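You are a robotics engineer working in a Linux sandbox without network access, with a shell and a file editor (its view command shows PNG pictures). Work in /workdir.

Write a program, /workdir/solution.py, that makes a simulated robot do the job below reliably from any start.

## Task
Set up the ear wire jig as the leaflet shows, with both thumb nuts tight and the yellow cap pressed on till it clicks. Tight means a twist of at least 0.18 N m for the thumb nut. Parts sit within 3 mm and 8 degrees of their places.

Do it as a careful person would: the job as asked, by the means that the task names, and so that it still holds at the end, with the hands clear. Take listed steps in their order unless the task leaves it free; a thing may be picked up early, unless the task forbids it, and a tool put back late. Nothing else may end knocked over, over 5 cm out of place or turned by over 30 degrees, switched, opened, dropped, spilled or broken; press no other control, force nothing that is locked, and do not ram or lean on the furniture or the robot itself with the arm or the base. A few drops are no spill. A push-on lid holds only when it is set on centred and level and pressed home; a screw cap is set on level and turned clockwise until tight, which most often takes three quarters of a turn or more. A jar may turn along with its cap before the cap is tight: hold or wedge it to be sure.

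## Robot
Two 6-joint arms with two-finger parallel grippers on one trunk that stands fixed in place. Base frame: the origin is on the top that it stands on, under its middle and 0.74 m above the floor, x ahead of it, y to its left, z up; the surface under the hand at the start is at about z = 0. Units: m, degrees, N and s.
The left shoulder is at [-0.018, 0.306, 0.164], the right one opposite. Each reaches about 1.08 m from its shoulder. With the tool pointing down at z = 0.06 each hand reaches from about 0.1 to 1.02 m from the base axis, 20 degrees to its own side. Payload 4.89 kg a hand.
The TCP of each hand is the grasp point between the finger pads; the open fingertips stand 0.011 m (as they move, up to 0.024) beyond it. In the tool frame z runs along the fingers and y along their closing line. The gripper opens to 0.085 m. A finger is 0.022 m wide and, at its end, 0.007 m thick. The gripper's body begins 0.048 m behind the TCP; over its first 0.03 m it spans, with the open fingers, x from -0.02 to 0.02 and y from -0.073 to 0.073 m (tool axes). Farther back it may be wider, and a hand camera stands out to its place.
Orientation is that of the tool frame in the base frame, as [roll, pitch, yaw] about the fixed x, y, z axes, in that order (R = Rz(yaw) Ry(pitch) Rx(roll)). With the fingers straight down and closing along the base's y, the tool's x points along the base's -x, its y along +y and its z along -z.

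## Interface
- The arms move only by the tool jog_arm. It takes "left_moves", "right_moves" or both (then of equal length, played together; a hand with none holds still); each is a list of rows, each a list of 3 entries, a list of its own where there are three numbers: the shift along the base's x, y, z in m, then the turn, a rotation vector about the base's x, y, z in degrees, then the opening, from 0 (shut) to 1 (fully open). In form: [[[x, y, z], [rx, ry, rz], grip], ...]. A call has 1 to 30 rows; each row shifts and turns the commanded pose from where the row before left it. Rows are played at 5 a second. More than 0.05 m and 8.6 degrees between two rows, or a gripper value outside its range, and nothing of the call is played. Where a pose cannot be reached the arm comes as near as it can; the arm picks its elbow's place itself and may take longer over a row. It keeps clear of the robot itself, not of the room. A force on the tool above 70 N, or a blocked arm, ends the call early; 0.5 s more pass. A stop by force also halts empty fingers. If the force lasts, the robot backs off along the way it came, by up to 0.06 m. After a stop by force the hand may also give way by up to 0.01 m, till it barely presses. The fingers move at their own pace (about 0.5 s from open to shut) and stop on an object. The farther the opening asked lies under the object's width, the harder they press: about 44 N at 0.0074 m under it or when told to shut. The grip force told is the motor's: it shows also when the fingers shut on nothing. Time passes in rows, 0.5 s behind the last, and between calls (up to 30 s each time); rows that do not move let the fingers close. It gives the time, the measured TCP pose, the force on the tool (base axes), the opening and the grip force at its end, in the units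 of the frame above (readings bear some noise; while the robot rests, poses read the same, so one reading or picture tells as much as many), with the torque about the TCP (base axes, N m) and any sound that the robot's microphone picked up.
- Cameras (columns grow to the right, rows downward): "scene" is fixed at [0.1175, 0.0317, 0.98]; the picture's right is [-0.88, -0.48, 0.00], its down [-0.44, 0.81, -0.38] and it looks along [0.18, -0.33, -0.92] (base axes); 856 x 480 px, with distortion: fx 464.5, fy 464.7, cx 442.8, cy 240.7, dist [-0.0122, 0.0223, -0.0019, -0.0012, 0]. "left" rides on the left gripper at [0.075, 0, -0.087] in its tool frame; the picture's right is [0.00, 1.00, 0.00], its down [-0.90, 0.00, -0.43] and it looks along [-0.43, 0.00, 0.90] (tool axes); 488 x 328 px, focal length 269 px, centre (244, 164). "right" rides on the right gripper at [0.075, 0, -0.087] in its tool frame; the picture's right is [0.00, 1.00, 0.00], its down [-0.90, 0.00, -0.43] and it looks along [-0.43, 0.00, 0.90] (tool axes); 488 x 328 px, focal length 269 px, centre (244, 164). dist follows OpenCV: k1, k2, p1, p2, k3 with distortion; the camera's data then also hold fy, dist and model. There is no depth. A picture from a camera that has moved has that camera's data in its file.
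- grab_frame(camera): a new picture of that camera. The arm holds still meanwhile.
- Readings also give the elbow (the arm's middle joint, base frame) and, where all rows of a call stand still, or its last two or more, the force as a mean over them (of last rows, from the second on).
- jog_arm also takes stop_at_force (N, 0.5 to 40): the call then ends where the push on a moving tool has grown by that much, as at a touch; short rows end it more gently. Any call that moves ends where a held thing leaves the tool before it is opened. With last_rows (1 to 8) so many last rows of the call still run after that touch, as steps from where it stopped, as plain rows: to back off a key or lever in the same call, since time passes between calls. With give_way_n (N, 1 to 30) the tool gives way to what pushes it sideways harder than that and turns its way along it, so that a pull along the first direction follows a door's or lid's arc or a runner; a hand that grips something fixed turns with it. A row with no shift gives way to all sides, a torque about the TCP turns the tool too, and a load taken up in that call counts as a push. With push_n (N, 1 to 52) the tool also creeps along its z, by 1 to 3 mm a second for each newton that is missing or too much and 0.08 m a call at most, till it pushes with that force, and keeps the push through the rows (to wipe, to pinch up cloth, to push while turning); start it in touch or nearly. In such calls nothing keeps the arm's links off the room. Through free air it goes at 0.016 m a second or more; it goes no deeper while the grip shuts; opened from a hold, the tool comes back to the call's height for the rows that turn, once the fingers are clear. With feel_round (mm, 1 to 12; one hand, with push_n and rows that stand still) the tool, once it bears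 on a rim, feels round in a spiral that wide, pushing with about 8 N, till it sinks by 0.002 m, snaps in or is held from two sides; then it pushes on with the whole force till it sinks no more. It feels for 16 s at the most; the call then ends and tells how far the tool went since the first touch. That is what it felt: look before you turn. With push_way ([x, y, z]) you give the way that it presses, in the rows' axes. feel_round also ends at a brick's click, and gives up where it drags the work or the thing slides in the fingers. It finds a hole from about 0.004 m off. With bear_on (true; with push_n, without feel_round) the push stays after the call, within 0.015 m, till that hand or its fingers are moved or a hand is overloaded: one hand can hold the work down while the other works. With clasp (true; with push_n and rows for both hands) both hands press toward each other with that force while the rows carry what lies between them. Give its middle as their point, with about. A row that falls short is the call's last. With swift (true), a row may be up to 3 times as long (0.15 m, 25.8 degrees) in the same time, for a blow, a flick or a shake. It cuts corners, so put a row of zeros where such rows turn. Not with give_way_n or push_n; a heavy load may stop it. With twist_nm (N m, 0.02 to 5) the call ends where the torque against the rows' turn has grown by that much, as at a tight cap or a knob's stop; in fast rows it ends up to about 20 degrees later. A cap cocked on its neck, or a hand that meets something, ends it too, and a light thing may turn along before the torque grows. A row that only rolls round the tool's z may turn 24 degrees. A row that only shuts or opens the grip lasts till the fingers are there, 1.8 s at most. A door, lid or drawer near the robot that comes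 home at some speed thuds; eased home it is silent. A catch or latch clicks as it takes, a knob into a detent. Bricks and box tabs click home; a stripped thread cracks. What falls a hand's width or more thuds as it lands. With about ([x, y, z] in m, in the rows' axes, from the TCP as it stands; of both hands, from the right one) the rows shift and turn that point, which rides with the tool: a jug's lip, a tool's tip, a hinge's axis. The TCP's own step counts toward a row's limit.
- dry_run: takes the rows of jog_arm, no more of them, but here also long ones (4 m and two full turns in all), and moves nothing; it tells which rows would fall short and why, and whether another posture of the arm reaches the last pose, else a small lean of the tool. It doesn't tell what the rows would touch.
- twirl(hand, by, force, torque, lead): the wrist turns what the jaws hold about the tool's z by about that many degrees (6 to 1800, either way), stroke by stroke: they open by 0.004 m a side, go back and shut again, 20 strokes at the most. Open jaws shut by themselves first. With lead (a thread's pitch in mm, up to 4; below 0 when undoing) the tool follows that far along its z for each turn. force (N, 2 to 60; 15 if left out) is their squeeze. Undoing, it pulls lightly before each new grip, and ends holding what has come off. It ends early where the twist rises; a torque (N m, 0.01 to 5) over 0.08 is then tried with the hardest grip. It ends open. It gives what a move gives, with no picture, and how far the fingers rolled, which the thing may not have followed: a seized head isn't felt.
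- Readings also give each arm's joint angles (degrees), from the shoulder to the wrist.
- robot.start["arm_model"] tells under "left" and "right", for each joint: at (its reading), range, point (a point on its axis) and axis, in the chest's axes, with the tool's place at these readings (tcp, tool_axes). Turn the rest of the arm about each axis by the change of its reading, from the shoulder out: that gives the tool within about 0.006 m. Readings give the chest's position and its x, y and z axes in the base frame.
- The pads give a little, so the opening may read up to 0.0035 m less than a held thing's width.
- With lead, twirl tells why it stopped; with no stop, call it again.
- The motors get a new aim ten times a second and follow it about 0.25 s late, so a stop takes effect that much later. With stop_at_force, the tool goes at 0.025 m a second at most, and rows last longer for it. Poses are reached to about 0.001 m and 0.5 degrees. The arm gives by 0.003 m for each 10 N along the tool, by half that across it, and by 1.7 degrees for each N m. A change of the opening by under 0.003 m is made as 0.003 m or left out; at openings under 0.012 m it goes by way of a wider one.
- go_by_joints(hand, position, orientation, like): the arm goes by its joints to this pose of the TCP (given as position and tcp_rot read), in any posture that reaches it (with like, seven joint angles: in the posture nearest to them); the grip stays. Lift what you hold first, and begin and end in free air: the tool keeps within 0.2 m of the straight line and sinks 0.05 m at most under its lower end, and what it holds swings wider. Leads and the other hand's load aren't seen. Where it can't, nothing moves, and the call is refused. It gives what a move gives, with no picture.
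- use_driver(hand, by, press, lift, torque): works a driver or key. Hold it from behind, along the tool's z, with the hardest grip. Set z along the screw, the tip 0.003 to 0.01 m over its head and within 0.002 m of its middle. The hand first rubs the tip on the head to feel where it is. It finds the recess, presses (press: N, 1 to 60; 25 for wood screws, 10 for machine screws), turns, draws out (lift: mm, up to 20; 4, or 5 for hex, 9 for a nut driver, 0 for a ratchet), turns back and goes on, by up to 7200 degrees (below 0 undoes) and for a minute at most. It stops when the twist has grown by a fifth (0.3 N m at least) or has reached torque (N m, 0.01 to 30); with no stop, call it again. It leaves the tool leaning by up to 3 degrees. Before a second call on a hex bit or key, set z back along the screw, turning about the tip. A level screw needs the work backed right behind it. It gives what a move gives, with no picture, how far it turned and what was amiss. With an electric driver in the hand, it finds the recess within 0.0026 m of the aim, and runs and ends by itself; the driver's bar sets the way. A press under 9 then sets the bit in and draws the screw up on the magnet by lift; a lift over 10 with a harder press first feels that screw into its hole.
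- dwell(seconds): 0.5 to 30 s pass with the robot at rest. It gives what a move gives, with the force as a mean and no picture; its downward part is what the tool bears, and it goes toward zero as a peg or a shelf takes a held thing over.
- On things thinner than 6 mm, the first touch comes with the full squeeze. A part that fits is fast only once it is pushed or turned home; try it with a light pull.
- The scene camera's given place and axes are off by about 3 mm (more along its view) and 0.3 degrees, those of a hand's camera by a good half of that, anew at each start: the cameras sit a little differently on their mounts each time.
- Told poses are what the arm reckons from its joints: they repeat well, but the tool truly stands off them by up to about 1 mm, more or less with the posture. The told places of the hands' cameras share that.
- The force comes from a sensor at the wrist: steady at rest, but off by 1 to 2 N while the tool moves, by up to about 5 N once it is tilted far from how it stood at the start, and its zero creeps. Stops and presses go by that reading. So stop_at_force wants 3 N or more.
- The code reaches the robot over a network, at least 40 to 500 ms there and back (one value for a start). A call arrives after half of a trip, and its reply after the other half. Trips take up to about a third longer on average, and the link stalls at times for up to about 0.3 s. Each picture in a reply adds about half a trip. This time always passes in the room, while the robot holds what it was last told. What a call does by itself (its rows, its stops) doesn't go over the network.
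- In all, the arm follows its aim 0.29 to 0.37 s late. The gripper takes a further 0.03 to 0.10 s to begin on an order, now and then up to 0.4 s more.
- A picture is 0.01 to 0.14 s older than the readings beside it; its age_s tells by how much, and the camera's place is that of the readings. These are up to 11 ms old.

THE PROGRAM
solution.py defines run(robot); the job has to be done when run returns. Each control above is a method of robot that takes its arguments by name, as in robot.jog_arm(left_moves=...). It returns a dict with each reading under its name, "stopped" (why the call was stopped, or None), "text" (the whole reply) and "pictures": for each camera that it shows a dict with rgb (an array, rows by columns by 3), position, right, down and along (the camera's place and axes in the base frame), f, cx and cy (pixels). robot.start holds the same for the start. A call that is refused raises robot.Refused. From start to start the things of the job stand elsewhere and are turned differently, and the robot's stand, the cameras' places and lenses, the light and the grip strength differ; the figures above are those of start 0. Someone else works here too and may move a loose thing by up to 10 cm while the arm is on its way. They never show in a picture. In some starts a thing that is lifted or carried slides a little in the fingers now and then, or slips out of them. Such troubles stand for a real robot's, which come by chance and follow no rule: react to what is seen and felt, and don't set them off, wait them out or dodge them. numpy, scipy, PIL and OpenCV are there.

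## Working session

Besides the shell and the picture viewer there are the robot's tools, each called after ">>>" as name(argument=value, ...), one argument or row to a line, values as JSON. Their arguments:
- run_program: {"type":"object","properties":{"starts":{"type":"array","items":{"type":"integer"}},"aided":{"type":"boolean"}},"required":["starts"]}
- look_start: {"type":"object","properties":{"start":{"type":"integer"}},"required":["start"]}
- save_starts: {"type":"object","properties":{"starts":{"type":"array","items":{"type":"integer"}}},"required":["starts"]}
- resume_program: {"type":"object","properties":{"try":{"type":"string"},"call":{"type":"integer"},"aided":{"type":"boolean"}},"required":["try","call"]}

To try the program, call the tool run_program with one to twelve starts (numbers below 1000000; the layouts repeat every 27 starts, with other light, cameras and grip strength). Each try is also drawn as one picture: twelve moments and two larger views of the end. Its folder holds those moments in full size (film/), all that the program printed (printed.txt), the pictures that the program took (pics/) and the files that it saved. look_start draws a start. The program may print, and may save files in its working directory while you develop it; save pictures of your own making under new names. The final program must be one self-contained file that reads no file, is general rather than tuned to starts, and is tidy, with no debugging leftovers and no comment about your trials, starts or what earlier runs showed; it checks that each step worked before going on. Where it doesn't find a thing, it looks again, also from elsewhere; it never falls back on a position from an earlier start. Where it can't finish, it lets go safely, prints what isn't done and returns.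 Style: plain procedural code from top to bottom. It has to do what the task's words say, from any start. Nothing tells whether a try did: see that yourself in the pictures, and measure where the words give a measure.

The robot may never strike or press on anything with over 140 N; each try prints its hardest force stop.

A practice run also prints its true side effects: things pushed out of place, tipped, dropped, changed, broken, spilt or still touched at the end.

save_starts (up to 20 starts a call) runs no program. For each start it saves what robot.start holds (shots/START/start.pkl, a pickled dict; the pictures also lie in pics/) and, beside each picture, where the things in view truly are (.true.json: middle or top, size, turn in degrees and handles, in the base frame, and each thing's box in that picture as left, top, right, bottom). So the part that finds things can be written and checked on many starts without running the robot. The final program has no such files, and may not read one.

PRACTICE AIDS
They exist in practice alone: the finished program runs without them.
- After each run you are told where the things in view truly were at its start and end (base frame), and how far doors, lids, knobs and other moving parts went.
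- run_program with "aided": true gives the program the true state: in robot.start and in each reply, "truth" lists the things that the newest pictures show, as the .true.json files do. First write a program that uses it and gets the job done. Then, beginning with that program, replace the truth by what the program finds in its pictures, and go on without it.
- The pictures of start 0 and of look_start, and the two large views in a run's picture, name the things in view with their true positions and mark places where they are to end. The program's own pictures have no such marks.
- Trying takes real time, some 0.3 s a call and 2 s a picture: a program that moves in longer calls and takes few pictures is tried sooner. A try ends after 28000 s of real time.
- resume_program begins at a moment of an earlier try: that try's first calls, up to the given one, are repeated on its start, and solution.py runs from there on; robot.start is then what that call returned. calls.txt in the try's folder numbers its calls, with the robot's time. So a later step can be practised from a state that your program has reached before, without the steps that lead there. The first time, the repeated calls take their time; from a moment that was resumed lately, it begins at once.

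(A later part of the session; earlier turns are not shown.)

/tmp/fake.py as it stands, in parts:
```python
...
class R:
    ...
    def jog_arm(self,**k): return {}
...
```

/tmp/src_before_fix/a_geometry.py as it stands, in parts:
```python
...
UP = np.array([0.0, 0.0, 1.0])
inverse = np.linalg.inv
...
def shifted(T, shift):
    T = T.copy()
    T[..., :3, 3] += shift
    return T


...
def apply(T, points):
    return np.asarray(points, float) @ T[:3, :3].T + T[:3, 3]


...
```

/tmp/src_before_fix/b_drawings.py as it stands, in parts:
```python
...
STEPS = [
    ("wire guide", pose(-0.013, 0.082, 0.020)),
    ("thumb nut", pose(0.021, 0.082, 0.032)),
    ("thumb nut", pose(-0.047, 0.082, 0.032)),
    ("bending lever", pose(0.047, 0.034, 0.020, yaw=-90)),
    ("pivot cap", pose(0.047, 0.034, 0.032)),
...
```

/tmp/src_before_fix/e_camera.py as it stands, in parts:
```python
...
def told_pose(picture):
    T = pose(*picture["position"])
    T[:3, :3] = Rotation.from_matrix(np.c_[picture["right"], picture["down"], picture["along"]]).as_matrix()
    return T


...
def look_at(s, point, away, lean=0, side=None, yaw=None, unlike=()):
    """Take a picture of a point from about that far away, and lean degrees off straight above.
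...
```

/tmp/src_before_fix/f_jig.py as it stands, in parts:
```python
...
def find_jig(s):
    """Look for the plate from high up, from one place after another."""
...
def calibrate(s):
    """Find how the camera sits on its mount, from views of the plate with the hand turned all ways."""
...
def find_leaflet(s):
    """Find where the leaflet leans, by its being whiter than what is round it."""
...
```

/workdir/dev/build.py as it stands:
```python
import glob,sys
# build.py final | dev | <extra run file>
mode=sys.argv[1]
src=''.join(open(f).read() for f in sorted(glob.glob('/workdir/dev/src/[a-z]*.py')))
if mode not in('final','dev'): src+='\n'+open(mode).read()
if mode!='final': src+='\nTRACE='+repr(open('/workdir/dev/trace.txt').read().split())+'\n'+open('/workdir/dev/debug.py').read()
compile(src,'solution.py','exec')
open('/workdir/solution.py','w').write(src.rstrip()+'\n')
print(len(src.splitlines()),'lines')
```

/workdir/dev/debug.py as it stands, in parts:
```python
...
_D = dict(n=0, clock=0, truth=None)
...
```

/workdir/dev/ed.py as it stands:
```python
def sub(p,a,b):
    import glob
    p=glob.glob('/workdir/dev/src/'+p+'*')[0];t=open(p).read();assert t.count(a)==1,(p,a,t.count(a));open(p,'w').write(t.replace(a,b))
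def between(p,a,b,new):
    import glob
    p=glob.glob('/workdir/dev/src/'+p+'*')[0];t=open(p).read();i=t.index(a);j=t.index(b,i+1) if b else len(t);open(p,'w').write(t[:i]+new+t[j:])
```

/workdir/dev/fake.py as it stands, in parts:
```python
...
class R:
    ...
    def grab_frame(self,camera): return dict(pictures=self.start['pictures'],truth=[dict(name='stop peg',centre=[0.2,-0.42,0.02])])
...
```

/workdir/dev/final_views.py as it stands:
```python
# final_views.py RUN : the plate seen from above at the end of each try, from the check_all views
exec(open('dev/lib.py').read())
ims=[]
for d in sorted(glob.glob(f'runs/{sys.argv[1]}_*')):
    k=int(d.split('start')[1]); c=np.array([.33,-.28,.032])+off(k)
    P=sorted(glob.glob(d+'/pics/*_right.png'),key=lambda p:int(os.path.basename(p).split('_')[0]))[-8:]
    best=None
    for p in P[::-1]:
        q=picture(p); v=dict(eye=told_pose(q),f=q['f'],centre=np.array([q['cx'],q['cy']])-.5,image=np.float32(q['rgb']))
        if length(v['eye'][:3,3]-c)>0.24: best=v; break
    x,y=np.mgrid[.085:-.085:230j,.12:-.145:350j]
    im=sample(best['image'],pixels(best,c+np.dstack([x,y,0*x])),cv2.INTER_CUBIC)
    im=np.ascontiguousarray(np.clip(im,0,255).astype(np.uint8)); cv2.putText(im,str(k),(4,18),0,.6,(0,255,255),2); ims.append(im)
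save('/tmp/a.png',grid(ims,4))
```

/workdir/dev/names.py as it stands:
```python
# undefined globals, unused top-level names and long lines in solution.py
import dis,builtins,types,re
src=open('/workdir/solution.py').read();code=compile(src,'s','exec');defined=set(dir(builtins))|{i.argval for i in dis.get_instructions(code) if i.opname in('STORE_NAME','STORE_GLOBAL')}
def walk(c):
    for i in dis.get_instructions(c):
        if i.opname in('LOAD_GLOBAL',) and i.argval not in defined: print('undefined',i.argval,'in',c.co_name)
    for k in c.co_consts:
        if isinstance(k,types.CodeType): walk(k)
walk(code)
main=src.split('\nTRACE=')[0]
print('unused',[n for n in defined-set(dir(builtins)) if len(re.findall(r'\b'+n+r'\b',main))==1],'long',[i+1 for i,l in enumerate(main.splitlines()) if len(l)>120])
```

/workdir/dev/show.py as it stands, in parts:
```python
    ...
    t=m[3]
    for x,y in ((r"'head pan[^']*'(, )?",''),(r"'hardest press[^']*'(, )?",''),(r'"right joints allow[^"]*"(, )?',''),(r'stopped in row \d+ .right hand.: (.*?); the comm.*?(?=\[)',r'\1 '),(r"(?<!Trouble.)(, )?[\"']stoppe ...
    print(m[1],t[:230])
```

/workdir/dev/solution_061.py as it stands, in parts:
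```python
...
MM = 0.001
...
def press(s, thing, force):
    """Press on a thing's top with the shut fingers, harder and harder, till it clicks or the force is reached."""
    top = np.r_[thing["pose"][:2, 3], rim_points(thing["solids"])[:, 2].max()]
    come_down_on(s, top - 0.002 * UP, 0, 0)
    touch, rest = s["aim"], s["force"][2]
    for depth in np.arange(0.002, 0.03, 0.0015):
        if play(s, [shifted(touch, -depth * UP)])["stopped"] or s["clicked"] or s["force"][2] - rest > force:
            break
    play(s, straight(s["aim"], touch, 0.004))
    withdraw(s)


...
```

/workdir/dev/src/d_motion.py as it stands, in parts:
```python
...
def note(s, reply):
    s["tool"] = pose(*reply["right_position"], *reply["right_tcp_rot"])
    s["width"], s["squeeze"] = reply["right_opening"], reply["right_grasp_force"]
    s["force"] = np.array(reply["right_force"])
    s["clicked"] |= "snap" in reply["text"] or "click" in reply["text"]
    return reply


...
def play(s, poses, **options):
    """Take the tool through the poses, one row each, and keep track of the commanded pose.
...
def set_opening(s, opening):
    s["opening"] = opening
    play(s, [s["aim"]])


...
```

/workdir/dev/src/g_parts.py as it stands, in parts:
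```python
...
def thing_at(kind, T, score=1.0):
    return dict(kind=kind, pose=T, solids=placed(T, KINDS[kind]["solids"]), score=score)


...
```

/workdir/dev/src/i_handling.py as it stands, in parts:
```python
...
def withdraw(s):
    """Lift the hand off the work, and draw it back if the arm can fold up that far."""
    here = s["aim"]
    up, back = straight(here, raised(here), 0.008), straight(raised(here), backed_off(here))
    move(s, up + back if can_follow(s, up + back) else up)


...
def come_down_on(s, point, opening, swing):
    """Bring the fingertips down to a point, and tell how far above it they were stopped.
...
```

```bash
cd /workdir && cat > /tmp/pc.py <<'E'
import sys,glob
for d in sorted(glob.glob(f'runs/{sys.argv[1]}_start*')):
    L=[l.split() for l in open(d+'/calls.txt')]
    L=[(int(a[0]),float(a[1]),a[3]) for a in L if len(a)>=4 and a[0].isdigit()]
    runs=[];cur=[]
    for p,q in zip(L,L[1:]):
        if q[2]=='jog_arm' and q[1]-p[1]<1.75: cur.append(q[0])
        else:
            if len(cur)>=4: runs.append((cur[0],len(cur)))
            cur=[]
    tw=[q[0] for q in L if q[2]=='twirl']
    print(d,len(L),'twirl',tw,'runs',runs)
E
python /tmp/pc.py 061; sed -n 255,345p runs/061_start282/calls.txt | awk '{printf "%s:%s:%s ", $1,$2,substr($4,1,3)}'
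```

```text
runs/061_start282 587 twirl [118, 125, 132, 193, 200, 207] runs [(571, 11)]
runs/061_start283 623 twirl [119, 126, 133, 194, 201, 208] runs [(307, 6), (607, 11)]
runs/061_start284 539 twirl [118, 125, 132, 192, 199, 206] runs [(301, 5), (523, 11)]
runs/061_start285 655 twirl [119, 126, 133, 193, 200, 207, 214, 221] runs [(321, 7), (639, 11)]
runs/061_start286 623 twirl [155, 162, 169, 229, 236, 243] runs [(343, 6), (607, 11)]
runs/061_start287 545 twirl [118, 125, 132, 192, 199, 206] runs [(300, 6), (529, 11)]
runs/061_start288 612 twirl [162, 169, 176, 236, 243, 250] runs [(344, 4), (596, 12)]
runs/061_start289 678 twirl [118, 125, 132, 192, 199, 206] runs [(300, 7), (662, 11)]
runs/061_start290 740 twirl [120, 127, 134, 261, 268, 275] runs [(385, 5), (724, 11)]
runs/061_start291 696 twirl [118, 125, 132, 230, 237, 244] runs [(406, 8), (680, 11)]
runs/061_start292 698 twirl [120, 127, 134, 194, 201, 208, 215, 222] runs [(682, 11)]
runs/061_start298 731 twirl [118, 125, 132, 192, 199, 206] runs [(367, 4), (715, 12)]
255:742.2:jog 256:742.5:gra 257:744.3:jog 258:744.6:gra 259:746.0:jog 260:748.7:jog 261:750.0:jog 262:750.3:dry 263:752.4:jog 264:752.7:dry 265:756.2:jog 266:756.5:gra 267:757.0:dry 268:761.1:jog 269:761.4:gra 270:762.0:dry 271:766.4:jog 272:766.7:gra 273:767.1:dry 274:772.5:jog 275:772.9:gra 276:776.1:dry 277:776.5:dry 278:783.3:jog 279:785.4:jog 280:785.8:gra 281:787.3:jog 282:789.9:jog 283:791.2:jog 284:793.6:jog 285:794.9:jog 286:795.2:dry 287:798.2:jog 288:798.5:gra 289:801.2:jog 290:801.5:gra 291:803.7:jog 292:804.0:gra 293:805.5:jog 294:807.5:jog 295:808.7:jog 296:809.0:dry 297:811.1:jog 298:811.5:dry 299:813.5:jog 300:813.8:gra 301:814.4:dry 302:818.5:jog 303:818.8:gra 304:819.4:dry 305:822.1:jog 306:826.0:jog 307:827.0:jog 308:828.1:jog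 309:828.5:dry 310:830.5:jog 311:831.0:dry 312:833.2:jog 313:833.5:gra 314:834.0:dry 315:837.5:jog 316:837.7:gra 317:838.4:dry 318:841.1:jog 319:841.3:gra 320:841.9:dry 321:847.2:jog 322:847.5:gra 323:851.0:dry 324:851.2:dry 325:855.7:jog 326:856.0:gra 327:857.5:jog 328:860.2:jog 329:861.5:jog 330:863.8:jog 331:865.1:jog 332:865.5:dry 333:869.4:jog 334:869.7:gra 335:872.3:jog 336:872.7:gra 337:874.7:jog 338:875.0:gra 339:876.5:jog 340:878.8:jog 341:880.1:jog 342:880.3:dry 343:882.4:jog 344:882.8:dry 345:885.5:jog 
```

```bash
cd /workdir && cat > dev/pull.py <<'E'
def tell(tag):
    tr=_D['truth']; tr = tr if isinstance(tr,list) else tr.get('things') or sum([x['things'] if isinstance(x,dict) else x for x in tr.values()],[])
    print(tag, [t for t in tr if t['name'] in ('pivot cap',)])
def run(robot):
    s = dict(robot=robot, room=[], leaflet=[], fixtures=[], loose=[], strangers=[], hunches=[], seated=[],
             barred=[], tried=[], held=None, clicked=False, opening=0, mount=np.eye(4), turns=itertools.count())
    note(s, robot.dwell(seconds=0.5))
    s["aim"], s["camera"] = s["tool"], inverse(s["tool"]) @ told_pose(robot.grab_frame(camera='right')["pictures"]["right"])
    find_jig(s); find_leaflet(s)
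    s['seated'] = [thing_at(kind, s['jig'] @ T) for kind, T in STEPS]
    calibrate(s)
    s['seated'] = [thing_at(kind, s['jig'] @ T) for kind, T in STEPS]
    look_at(s, s['jig'][:3,3], .28); tell('before')
    cap = s['seated'].pop(4); s['clicked'] = False
    print(come_down_on(s, apply(cap['pose'], [0, 0, 0.006]), 0.032, 0))
    set_opening(s, 0.012)
    start = s['aim']
    for k in range(0, 24):
        r = play(s, [shifted(start, k * 0.0006 * UP)])
        print(k, np.round(s['tool'][2, 3], 4), s['force'], s['width'], [l for l in r['text'].splitlines() if 'heard' in l], r['stopped'])
    set_opening(s, 0.034)
    withdraw(s)
    look_at(s, s['jig'][:3,3], .28); tell('after')
E
python dev/build.py dev/pull.py
```

```text
2075 lines
```

>>> resume_program(
  try="061_start282",
  call=587,
  aided=true,
)

```text
start 282: the program ran to its end; ended at 1377 s after 60 calls; force stops 0; side effects: none; picture: runs/064_start282/film.png
truly, at the start (base frame, m): large former middle [0.462, -0.48, 0.017], turned 144.0 degrees; stop peg middle [0.327, -0.115, 0.017], turned -136.0 degrees; stop peg middle [0.367, -0.422, 0.017], turned 20.0 degrees; wire guide middle [0.435, -0.161, 0.006], turned -98.0 degrees; bending lever middle [0.452, -0.351, 0.013], turned -107.0 degrees; nylon roller middle [0.201, -0.081, 0.007], turned 55.0 degrees; thumb nut middle [0.139, -0.296, 0.008], turned -42.0 degrees; thumb nut middle [0.476, -0.102, 0.008], turned -82.0 degrees; pivot cap middle [0.195, -0.266, 0.008], turned 52.0 degrees; leaflet middle [0.615, -0.31, 0.133], turned -89.0 degrees; ladybird head middle [0.427, 0.125, 0.006], turned -90.0 degrees; ladybird eye middle [0.491, 0.106, 0.007], turned 90.0 degrees; right wing case middle [0.312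, 0.137, 0.006], turned -90.0 degrees; ladybird eye middle [0.491, 0.156, 0.007], turned 90.0 degrees; ladybird spot middle [0.491, 0.208, 0.007], turned 90.0 degrees; ladybird collar middle [0.426, 0.23, 0.006], turned -90.0 degrees
truly, at the end (base frame, m): large former middle [0.304, -0.314, 0.023], turned 99.0 degrees; small former middle [0.338, -0.28, 0.023], turned -66.0 degrees; stop peg middle [0.338, -0.348, 0.023], turned -76.0 degrees; stop peg middle [0.304, -0.245, 0.023], turned -172.0 degrees; stop peg middle [0.305, -0.347, 0.023], turned 20.0 degrees; wire guide middle [0.317, -0.198, 0.026], turned -90.0 degrees; bending lever middle [0.377, -0.322, 0.033], turned -90.0 degrees; nylon roller middle [0.377, -0.291, 0.039], turned 10.0 degrees; thumb nut middle [0.283, -0.198, 0.039], turned 23.0 degrees; thumb nut middle [0.351, -0.198, 0.039], turned -79.0 degrees; pivot cap middle [0.377, -0.246, 0.041], turned 90.0 degrees; leaflet middle [0.615, -0.31, 0.133], turned -89.0 degrees; leaflet middle [0.63, 0.43, 0.133], turned -90.0 degrees; ladybird head middle [0.427, 0.125, 0.006], turned -90.0 degrees; ladybird eye middle [0.491, 0.106, 0.007], turned 90.0 degrees; right wing case middle [0.312, 0.137, 0.006], turned -90.0 degrees
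before [{'name': 'pivot cap', 'centre': [0.377, -0.246, 0.041], 'size': [0.022, 0.022, 0.015], 'yaw': 83.0, 'tilt': 0, 'foot_top_z': [0.034, 0.049]}]
-0.00036509881674767763
0 0.0613 [ 0.6 -0.2 -0.6] 0.0216 [] None
1 0.0613 [ 1.1  0.2 -3.5] 0.0216 [] None
2 0.0613 [ 0.8 -0.1 -4. ] 0.0216 [] None
3 0.0613 [ 1.3  0.6 -7.3] 0.0216 [] None
4 0.0613 [  1.6   0.4 -10.4] 0.0216 [] None
5 0.0613 [  1.2   0.2 -10.4] 0.0216 [] None
6 0.0614 [  2.    0.  -13.8] 0.0216 [] None
7 0.0614 [  1.8   0.2 -13.2] 0.0216 [] None
8 0.0617 [  2.2   0.5 -16.6] 0.0216 [] None
9 0.0616 [  2.    0.2 -16.4] 0.0216 [] None
10 0.062 [  1.5   0.3 -16.8] 0.0216 [] None
11 0.0684 [ 0.1 -0.2 -0.9] 0.0212 ['heard: pop'] None
12 0.0685 [ 0.4 -0.3 -0.8] 0.0212 [] None
13 0.0695 [ 0.4 -0.3 -1. ] 0.0212 [] None
14 0.0694 [ 0.3 -0.2 -0.8] 0.0212 [] None
15 0.0706 [ 0.6  0.  -1. ] 0.0212 [] None
16 0.0713 [ 0.5  0.2 -1.1] 0.0212 [] None
17 0.0712 [ 0.  -0.2 -1. ] 0.0212 [] None
18 0.0724 [ 0.5  0.3 -1.5] 0.0212 [] None
19 0.0724 [ 0.6  0.2 -1.2] 0.0212 [] None
20 0.0734 [ 0.5 -0.1 -1.4] 0.0212 [] None
21 0.0744 [ 0.6 -0.1 -1. ] 0.0212 [] None
22 0.0744 [ 0.4 -0.2 -1.4] 0.0212 [] None
23 0.0753 [ 0.3  0.3 -1. ] 0.0212 [] None
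after [{'name': 'pivot cap', 'centre': [0.377, -0.246, 0.041], 'size': [0.022, 0.022, 0.015], 'yaw': 90.0, 'tilt': 0, 'foot_top_z': [0.034, 0.049]}]
```

```bash
cd /workdir && grep -n "proud" dev/src/*.py | cut -c1-220; grep -n -B2 -A40 "^def kind\|^KINDS" dev/src/b_drawings.py | sed -n 1,90p
```

```text
dev/src/b_drawings.py:28:# stands proud by so many mm until it is fastened.
dev/src/b_drawings.py:32:        colour="blue", round=False, repeat=180, pinned=False, entry=23, proud=0,
dev/src/b_drawings.py:37:        colour="gold", round=True, repeat=15, pinned=False, entry=11, proud=6,
dev/src/b_drawings.py:41:        colour="red", round=False, repeat=360, pinned=False, entry=20, proud=0,
dev/src/b_drawings.py:48:        colour="gold", round=True, repeat=15, pinned=False, entry=8, proud=2,
dev/src/b_drawings.py:52:        colour="white", round=True, repeat=15, pinned=False, entry=14, proud=0,
dev/src/b_drawings.py:56:        colour="red", round=True, repeat=15, pinned=True, entry=14, proud=0,
dev/src/b_drawings.py:59:        colour="gold", round=True, repeat=15, pinned=True, entry=14, proud=0,
dev/src/b_drawings.py:62:        colour="black", round=True, repeat=15, pinned=True, entry=14, proud=0,
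dev/src/i_handling.py:132:    entry, proud = KINDS[kind]["entry"] * MM, KINDS[kind]["proud"] * MM
dev/src/i_handling.py:144:        if feel_down(s, shifted(tool, proud * UP), 0.006, 7) < 0.002:
dev/src/i_handling.py:150:        if s["tool"][2, 3] - tool[2, 3] < (entry + proud) / 2 or "it sank" in reply["text"]:
dev/src/i_handling.py:280:    for least, highest in ((0.62, KINDS[kind]["proud"] * MM + HOME), (0.55, np.inf)):
28-# stands proud by so many mm until it is fastened.
29-PIN = drum(0, 0, 3.9, 0, 13.5)
30:KINDS = {
31-    "wire guide": dict(
32-        colour="blue", round=False, repeat=180, pinned=False, entry=23, proud=0,
33-        solids=[block(-50, 50, -12, 12, 0, 12)],
34-        bores=[(x, 0, 3.6, z) for x in (-34, 34) for z in (0, 12)],
35-        holds=[(x, 6, 0, 0, 24, 12, x / 50) for x in (0, 18, 36)] + [(x, 6, 90, 0, 12, 24, 1) for x in (0, 22)]),
36-    "thumb nut": dict(
37-        colour="gold", round=True, repeat=15, pinned=False, entry=11, proud=6,
38-        solids=[drum(0, 0, 12.6, 4.4, 15), drum(0, 0, 7, 0, 4.4)],
39-        bores=[(0, 0, 3.3, 0), (0, 0, 3.3, 15)], holds=[(0, 9.5, 0, 0, 25.5, 11, 0)]),
40-    "bending lever": dict(
41-        colour="red", round=False, repeat=360, pinned=False, entry=20, proud=0,
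42-        solids=[block(104.5, 164, -7.5, 7.5, 0, 15.5), block(10, 104.5, -6, 6, 0, 12),
43-                drum(0, 0, 12, 0, 12), drum(45, 0, 3, 12, 26)],
44-        bores=[(0, 0, 5.4, 0), (0, 0, 5.4, 12)],
45-        holds=[(x, 6, 0, 0, 12, 12, abs(x - 60) / 40) for x in (32, 45, 60, 74, 88)]
46-        + [(45, 19, 0, 90, 6, 14, 2), (62, 6, 90, 0, 12, 12, 1), (88, 6, 90, 0, 12, 12, 1)]),
47-    "pivot cap": dict(
48-        colour="gold", round=True, repeat=15, pinned=False, entry=8, proud=2,
49-        solids=[drum(0, 0, 10.6, 1, 11.8), drum(0, 0, 9.3, 11.8, 14.2), drum(0, 0, 9.7, 0, 1)],
50-        bores=[(0, 0, 5, 0)], holds=[(0, 6.2, 0, 0, 22, 12, 0)]),
51-    "nylon roller": dict(
52-        colour="white", round=True, repeat=15, pinned=False, entry=14, proud=0,
53-        solids=[drum(0, 0, 9.9, 0, 14)],
54-        bores=[(0, 0, 3.4, 0), (0, 0, 3.4, 14)], holds=[(0, 7, 0, 0, 20, 14, 0)]),
55-    "small former": dict(
56-        colour="red", round=True, repeat=15, pinned=True, entry=14, proud=0,
57-        solids=[drum(0, 0, 10.8, 13.5, 33.3), PIN], bores=[], holds=[(0, 24, 0, 0, 22, 19, 0)]),
58-    "large former": dict(
59-        colour="gold", round=True, repeat=15, pinned=True, entry=14, proud=0,
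60-        solids=[drum(0, 0, 16.7, 13.5, 33.5), PIN], bores=[], holds=[(0, 24, 0, 0, 34, 19, 0)]),
61-    "stop peg": dict(
62-        colour="black", round=True, repeat=15, pinned=True, entry=14, proud=0,
63-        solids=[drum(0, 0, 6.3, 13.5, 32.8), PIN], bores=[], holds=[(0, 24, 0, 0, 13, 19, 0)]),
64-}
65-
66-# What the leaflet shows, in its order: each part and its seat in the jig's frame.
67-STEPS = [
68-    ("wire guide", pose(-0.013, 0.082, 0.020)),
69-    ("thumb nut", pose(0.021, 0.082, 0.032)),
70-    ("thumb nut", pose(-0.047, 0.082, 0.032)),
```

```bash
cd /workdir && cat dev/debug.py; cat dev/trace.txt; for f in runs/024_start16[3789]/log.txt; do n=$(grep -n "insert" $f | sed -n 5p | cut -d: -f1); sed -n "$((n-4)),$((n))p" $f | cut -c1-330 | sed 's/"right joints allow[^"]*"//'; echo; done
```

```text
# ---- development only
import pickle as _pickle, time as _time, traceback as _tb, sys as _sys
_log = open('log.txt', 'w', buffering=1)
_views = []
_D = dict(n=0, clock=0, truth=None)
def xyz(T): return np.r_[T[:3,3]*1000,Rotation.from_matrix(T[:3,:3]).as_euler('xyz',degrees=True)].round(1).tolist()
def _short(v):
    if isinstance(v,np.ndarray): return xyz(v) if v.shape==(4,4) else (v.round(4).tolist() if v.size<10 else f'arr{v.shape}')
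        if 'image' in v: return f"view{v.get('n')}"
        if 'robot' in v: return 's'
        if 'text' in v: return 'reply'
        return {k:_short(x) for k,x in v.items() if k not in('solids','views')}
    if isinstance(v,(list,tuple)): return [_short(x) for x in v] if len(v)<14 else f'list{len(v)}'
    if isinstance(v,(float,np.floating)): return round(float(v),4)
    return v
def log(*a): print(f"[{_D['n']} {_D['clock']:.0f}s cpu{_time.process_time():.0f}]", *a, file=_log)
def _trace(name):
    f = globals().get(name)
    if not f: return
    def g(*a, **k):
        try: r = f(*a, **k)
        except Exception as e:
            log('!!', name, repr(e)); raise
        log(name, str(_short([x for x in a if not (isinstance(x,dict) and 'robot' in x)]))[:260], str(_short(k) or '')[:100], '->', _short(r)); return r
    globals()[name] = g
class _Robot:
    def __init__(self, robot): self._r = robot; self.start = robot.start; self.Refused = robot.Refused
    def __getattr__(self, name):
        def call(**k):
            _D['n'] += 1
            try: r = getattr(self._r, name)(**k)
            except Exception as e:
                log('REFUSED', name, e); raise
            _D['clock'] = r.get('clock', _D['clock'])
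            if name == 'grab_frame': _D['truth'] = r.get('truth')
            elif name == 'dry_run':
                if 'would fall' in r['text']: log('  dry', r['text'][-150:])
            else:
                extra = [l for l in r['text'].split('\n') if not l.startswith(('left_', 'right_', 'chest', 'clock'))]
                o = {a: _short(b) for a, b in k.items() if 'moves' not in a}
                log('  ', name, len(k.get('right_moves', [])), o or '', r['right_position'], r['right_tcp_rot'], 'F', r['right_force'], 'M', r['right_moment'], 'w', r['right_opening'], r['right_grasp_force'], r['stopped'] or '', extra or '')
            return r
        return call
_make_view = make_view
def make_view(s, picture):
    v = _make_view(s, picture); v['n'] = _D['n']
    _views.append(dict(n=_D['n'], picture=picture, truth=_D['truth'], s={k: (list(x) if isinstance(x,list) else x) for k, x in s.items() if k in ('tool','width','opening','mount','jig','room','leaflet','fixtures','aim','camera')},
        things={k:[{a:b for a,b in t.items() if a!='views'} for t in s[k]] for k in ('loose','seated')}, held=s['held'] and {a:b for a,b in s['held'].items() if a!='views'}))
    return v
for _n in TRACE: _trace(_n)
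_run = run
def run(robot):
    try: _run(_Robot(robot))
    except Exception:
        log(_tb.format_exc()); raise
    finally:
        for v in _views: v['picture'] = dict(v['picture'], rgb=cv2.imencode('.png', v['picture']['rgb'])[1])
        for i in range(0, len(_views), 120): _pickle.dump(_views[i:i+120], open('views.pkl' if not i else f'views{i//120}.pkl', 'wb'))
find take put_down insert tighten press as_seated recover survey feel_down do_step check_all shove clear_away straighten pull_tight
way_out
 tug hems_in
[287 876s cpu91]    jog_arm 1  [0.4242, -0.3565, 0.0849] [180.0, 0.2, -85.9] F [0.1, -0.1, -0.7] M [0.05, -0.01, -0.02] w 0.012 28.4  []
[287 876s cpu91] INJECT drop bending lever [424.2, -356.5, 84.9, 180.0, 0.2, -85.9]
[288 878s cpu91]    jog_arm 1  [0.4243, -0.3565, 0.0849] [180.0, 0.2, -86.4] F [-0.1, -0.5, 0.3] M [0.1, -0.03, -0.02] w 0.0205 0.0  []
[289 879s cpu91]    jog_arm 1  [0.4243, -0.3565, 0.0848] [180.0, 0.2, -86.4] F [-0.1, -0.2, 0.2] M [0.05, -0.01, -0.01] w 0.0 23.8  []
[289 879s cpu91] !! insert Trouble('injected drop')

[299 634s cpu77]    jog_arm 2 {'stop_at_force': 6} [0.2833, -0.1975, 0.0731] [179.9, 0.2, 180.0] F [0.2, -1.1, 0.3] M [0.17, 0.04, 0.02] w 0.0241 26.2  []
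[299 634s cpu77] feel_down [[283.2, -197.8, 73.2, -180.0, 0.4, -180.0], 0, 6]  -> -0.0001
[300 635s cpu77]    jog_arm 5 {'stop_at_force': 7} [0.2831, -0.1979, 0.0655] [179.9, 0.2, -179.9] F [0.0, -0.6, 1.5] M [0.07, 0.03, 0.04] w 0.0241 26.3 stopped in row 4 (right hand): the force on the tool changed by as much as was asked; the commanded pose now lies on the row's line, as far along as the tool got ["right joints a
[300 635s cpu77] feel_down [[283.2, -197.8, 65.2, -180.0, 0.4, -180.0], 0.006, 7]  -> 0.0003
[300 635s cpu77] insert ['arr(24, 4, 4)']  -> None

[399 930s cpu164]    jog_arm 2 {'stop_at_force': 6} [0.2826, -0.1979, 0.0738] [179.9, 0.0, -179.8] F [-0.5, 0.0, -0.5] M [-0.02, -0.12, 0.01] w 0.026 22.0  []
[399 930s cpu164] feel_down [[282.6, -197.6, 73.0, 180.0, 0.1, -179.9], 0, 6]  -> 0.0008
[400 932s cpu164]    jog_arm 5 {'stop_at_force': 7} [0.2825, -0.1981, 0.0649] [179.9, 0.0, -179.8] F [-0.1, 0.5, 0.9] M [-0.11, -0.05, 0.01] w 0.0256 22.3 stopped in row 5 (right hand): the force on the tool changed by as much as was asked; the commanded pose now lies on the row's line, as far along as the tool got ["right joint
[400 932s cpu164] feel_down [[282.6, -197.6, 65.0, 180.0, 0.1, -179.9], 0.006, 7]  -> -0.0001
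[400 932s cpu164] insert ['arr(24, 4, 4)']  -> None

[401 838s cpu145]    jog_arm 2 {'stop_at_force': 6} [0.2746, -0.1818, 0.0668] [-179.8, -70.2, -59.9] F [-0.9, -1.5, 0.7] M [0.28, 0.04, 0.15] w 0.0239 17.6  []
[401 838s cpu145] feel_down [[274.2, -182.1, 67.2, 180.0, -70.0, -59.8], 0, 6]  -> -0.0004
[402 840s cpu145]    jog_arm 6 {'stop_at_force': 7} [0.274, -0.1818, 0.0595] [-179.8, -70.3, -60.0] F [-1.4, -1.8, 1.5] M [0.19, -0.03, 0.18] w 0.0239 17.6 stopped in row 5 (right hand): the force on the tool changed by as much as was asked; the commanded pose now lies on the row's line, as far along as the tool got ["right join
[402 840s cpu145] feel_down [[274.2, -182.1, 59.2, 180.0, -70.0, -59.8], 0.006, 7]  -> 0.0003
[402 840s cpu145] insert ['arr(24, 4, 4)']  -> None
```

```bash
cd /workdir && cat > solution.py <<'E'
def run(robot):
    r = robot.start
    print([l for l in r["text"].splitlines() if not l.startswith(("left_", "chest"))])
    tr = robot.grab_frame(camera="right")["truth"]
    print([t for t in (tr if isinstance(tr, list) else sum([x["things"] if isinstance(x, dict) else x for x in tr.values()], [])) if t["name"] == "pivot cap"])
E
```

```text
(no output)
```

>>> resume_program(
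  try="061_start282",
  call=294,
  aided=true,
)

```text
start 282: the program ran to its end; ended at 808 s after 1 calls; force stops 0; side effects: jig cap is still touched; picture: runs/065_start282/film.png
truly, at the start (base frame, m): large former middle [0.462, -0.48, 0.017], turned 144.0 degrees; stop peg middle [0.327, -0.115, 0.017], turned -136.0 degrees; stop peg middle [0.367, -0.422, 0.017], turned 20.0 degrees; wire guide middle [0.435, -0.161, 0.006], turned -98.0 degrees; bending lever middle [0.452, -0.351, 0.013], turned -107.0 degrees; nylon roller middle [0.201, -0.081, 0.007], turned 55.0 degrees; thumb nut middle [0.139, -0.296, 0.008], turned -42.0 degrees; thumb nut middle [0.476, -0.102, 0.008], turned -82.0 degrees; pivot cap middle [0.195, -0.266, 0.008], turned 52.0 degrees; leaflet middle [0.615, -0.31, 0.133], turned -89.0 degrees; ladybird head middle [0.427, 0.125, 0.006], turned -90.0 degrees; ladybird eye middle [0.491, 0.106, 0.007], turned 90.0 degrees; right wing case middle [0.312, 0.137, 0.006], turned -90.0 degrees; ladybird eye middle [0.491, 0.156, 0.007], turned 90.0 degrees; ladybird spot middle [0.491, 0.208, 0.007], turned 90.0 degrees; ladybird collar middle [0.426, 0.23, 0.006], turned -90.0 degrees
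truly, at the end (base frame, m): small former middle [0.205, -0.517, 0.017], turned -37.0 degrees; stop peg middle [0.327, -0.115, 0.017], turned -136.0 degrees; stop peg middle [0.367, -0.422, 0.017], turned 20.0 degrees; wire guide middle [0.317, -0.198, 0.026], turned -90.0 degrees; bending lever middle [0.377, -0.322, 0.033], turned -90.0 degrees; thumb nut middle [0.283, -0.198, 0.039], turned 23.0 degrees; thumb nut middle [0.351, -0.198, 0.039], turned -79.0 degrees; pivot cap middle [0.377, -0.246, 0.041], turned 83.0 degrees; leaflet middle [0.615, -0.31, 0.133], turned -89.0 degrees; ladybird eye middle [0.491, 0.106, 0.007], turned 90.0 degrees; ladybird head middle [0.427, 0.125, 0.006], turned -90.0 degrees; right wing case middle [0.312, 0.137, 0.006], turned -90.0 degrees; leaflet middle [0.63, 0.43, 0.133], turned -90.0 degrees; ladybird eye middle [0.491, 0.156, 0.007], turned 90.0 degrees; leaf plaque middle [0.373, 0.43, 0.018], turned -90.0 degrees
['clock: 807.5', 'right_position: [0.378, -0.2416, 0.0627]', 'right_tcp_rot: [179.8, 10.1, 75.1]', 'right_force: [1.7, 0.3, 0.7]', 'right_moment: [-0.05, 0.22, -0.04]', 'right_opening: 0.0216', 'right_grasp_force: 21.3', 'right_joint angles: [13.9, -0.4, 0.0, 135.9, 130.8, 98.9, 119.2]', 'right_elbow: [0.0558, -0.4141, 0.589]', "right joints allow a turn about the tool's z of: [50.0, -290.0]", "stopped in row 6 (right hand): the force on the tool changed by as much as was asked; the commanded pose now lies on the row's line, as far along as the tool got"]
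[{'name': 'pivot cap', 'centre': [0.377, -0.246, 0.041], 'size': [0.022, 0.022, 0.015], 'yaw': 83.0, 'tilt': 0, 'foot_top_z': [0.033, 0.049]}]
```

```bash
cd /workdir && cat > solution.py <<'E'
def run(robot):
    def tell(r):
        print([l for l in r["text"].splitlines() if l.startswith(("right_pos", "right_force", "heard", "stopped"))])
        tr = robot.grab_frame(camera="right")["truth"]
        print([t['foot_top_z'] for t in (tr if isinstance(tr, list) else sum([x["things"] if isinstance(x, dict) else x for x in tr.values()], [])) if t["name"] == "pivot cap"])
    tell(robot.start)
    for _ in range(4):
        tell(robot.jog_arm(right_moves=[[[0, 0, -0.002], [0, 0, 0], 0]]))
E
```

```text
(no output)
```

>>> resume_program(
  try="061_start282",
  call=306,
  aided=true,
)

```text
start 282: the program ran to its end; ended at 832 s after 9 calls; force stops 0; side effects: jig cap is still touched; picture: runs/066_start282/film.png
truly, at the start (base frame, m): large former middle [0.462, -0.48, 0.017], turned 144.0 degrees; stop peg middle [0.327, -0.115, 0.017], turned -136.0 degrees; stop peg middle [0.367, -0.422, 0.017], turned 20.0 degrees; wire guide middle [0.435, -0.161, 0.006], turned -98.0 degrees; bending lever middle [0.452, -0.351, 0.013], turned -107.0 degrees; nylon roller middle [0.201, -0.081, 0.007], turned 55.0 degrees; thumb nut middle [0.139, -0.296, 0.008], turned -42.0 degrees; thumb nut middle [0.476, -0.102, 0.008], turned -82.0 degrees; pivot cap middle [0.195, -0.266, 0.008], turned 52.0 degrees; leaflet middle [0.615, -0.31, 0.133], turned -89.0 degrees; ladybird head middle [0.427, 0.125, 0.006], turned -90.0 degrees; ladybird eye middle [0.491, 0.106, 0.007], turned 90.0 degrees; right wing case middle [0.312, 0.137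, 0.006], turned -90.0 degrees; ladybird eye middle [0.491, 0.156, 0.007], turned 90.0 degrees; ladybird spot middle [0.491, 0.208, 0.007], turned 90.0 degrees; ladybird collar middle [0.426, 0.23, 0.006], turned -90.0 degrees
truly, at the end (base frame, m): large former middle [0.462, -0.48, 0.017], turned 144.0 degrees; small former middle [0.205, -0.517, 0.017], turned -37.0 degrees; stop peg middle [0.367, -0.422, 0.017], turned 20.0 degrees; wire guide middle [0.317, -0.198, 0.026], turned -90.0 degrees; bending lever middle [0.377, -0.322, 0.033], turned -90.0 degrees; thumb nut middle [0.283, -0.198, 0.039], turned 23.0 degrees; thumb nut middle [0.351, -0.198, 0.039], turned -79.0 degrees; pivot cap middle [0.377, -0.246, 0.041], turned 83.0 degrees; leaflet middle [0.615, -0.31, 0.133], turned -89.0 degrees; ladybird eye middle [0.491, 0.106, 0.007], turned 90.0 degrees; ladybird head middle [0.427, 0.125, 0.006], turned -90.0 degrees; right wing case middle [0.312, 0.137, 0.006], turned -90.0 degrees; leaflet middle [0.63, 0.43, 0.133], turned -90.0 degrees; leaf plaque middle [0.373, 0.43, 0.018], turned -90.0 degrees; ladybird eye middle [0.491, 0.156, 0.007], turned 90.0 degrees; ladybird feeler middle [0.456, 0.602, 0.005], turned 0.0 degrees
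['right_position: [0.3772, -0.2459, 0.0724]', 'right_force: [0.2, 0.1, 0.6]', 'heard: snap', "stopped in row 15 (right hand): the force on the tool changed by as much as was asked; the commanded pose now lies on the row's line, as far along as the tool got"]
[[0.034, 0.049]]
['right_position: [0.3772, -0.2459, 0.0723]', 'right_force: [-1.1, -0.5, 5.3]']
[[0.034, 0.049]]
['right_position: [0.3772, -0.2458, 0.0722]', 'right_force: [-2.3, -0.2, 11.1]']
[[0.033, 0.049]]
['right_position: [0.3772, -0.2458, 0.0722]', 'right_force: [-4.5, -0.5, 17.1]']
[[0.033, 0.049]]
['right_position: [0.3772, -0.2458, 0.0721]', 'right_force: [-5.7, -0.9, 22.6]']
[[0.033, 0.049]]
```

```bash
cd /workdir && python - <<'E'
exec(open('dev/ed.py').read())
sub('i_', "come_down_on(s, top - 0.002 * UP, 0, 0)", "come_down_on(s, top + MM * UP, 0, 0)")
E
python dev/build.py final && python dev/names.py && cp solution.py dev/solution_067.py && diff dev/solution_061.py solution.py; python dev/final_views.py 061
```

```text
1989 lines
unused ['run'] long []
1731c1731
<     come_down_on(s, top - 0.002 * UP, 0, 0)
---
>     come_down_on(s, top + MM * UP, 0, 0)
```

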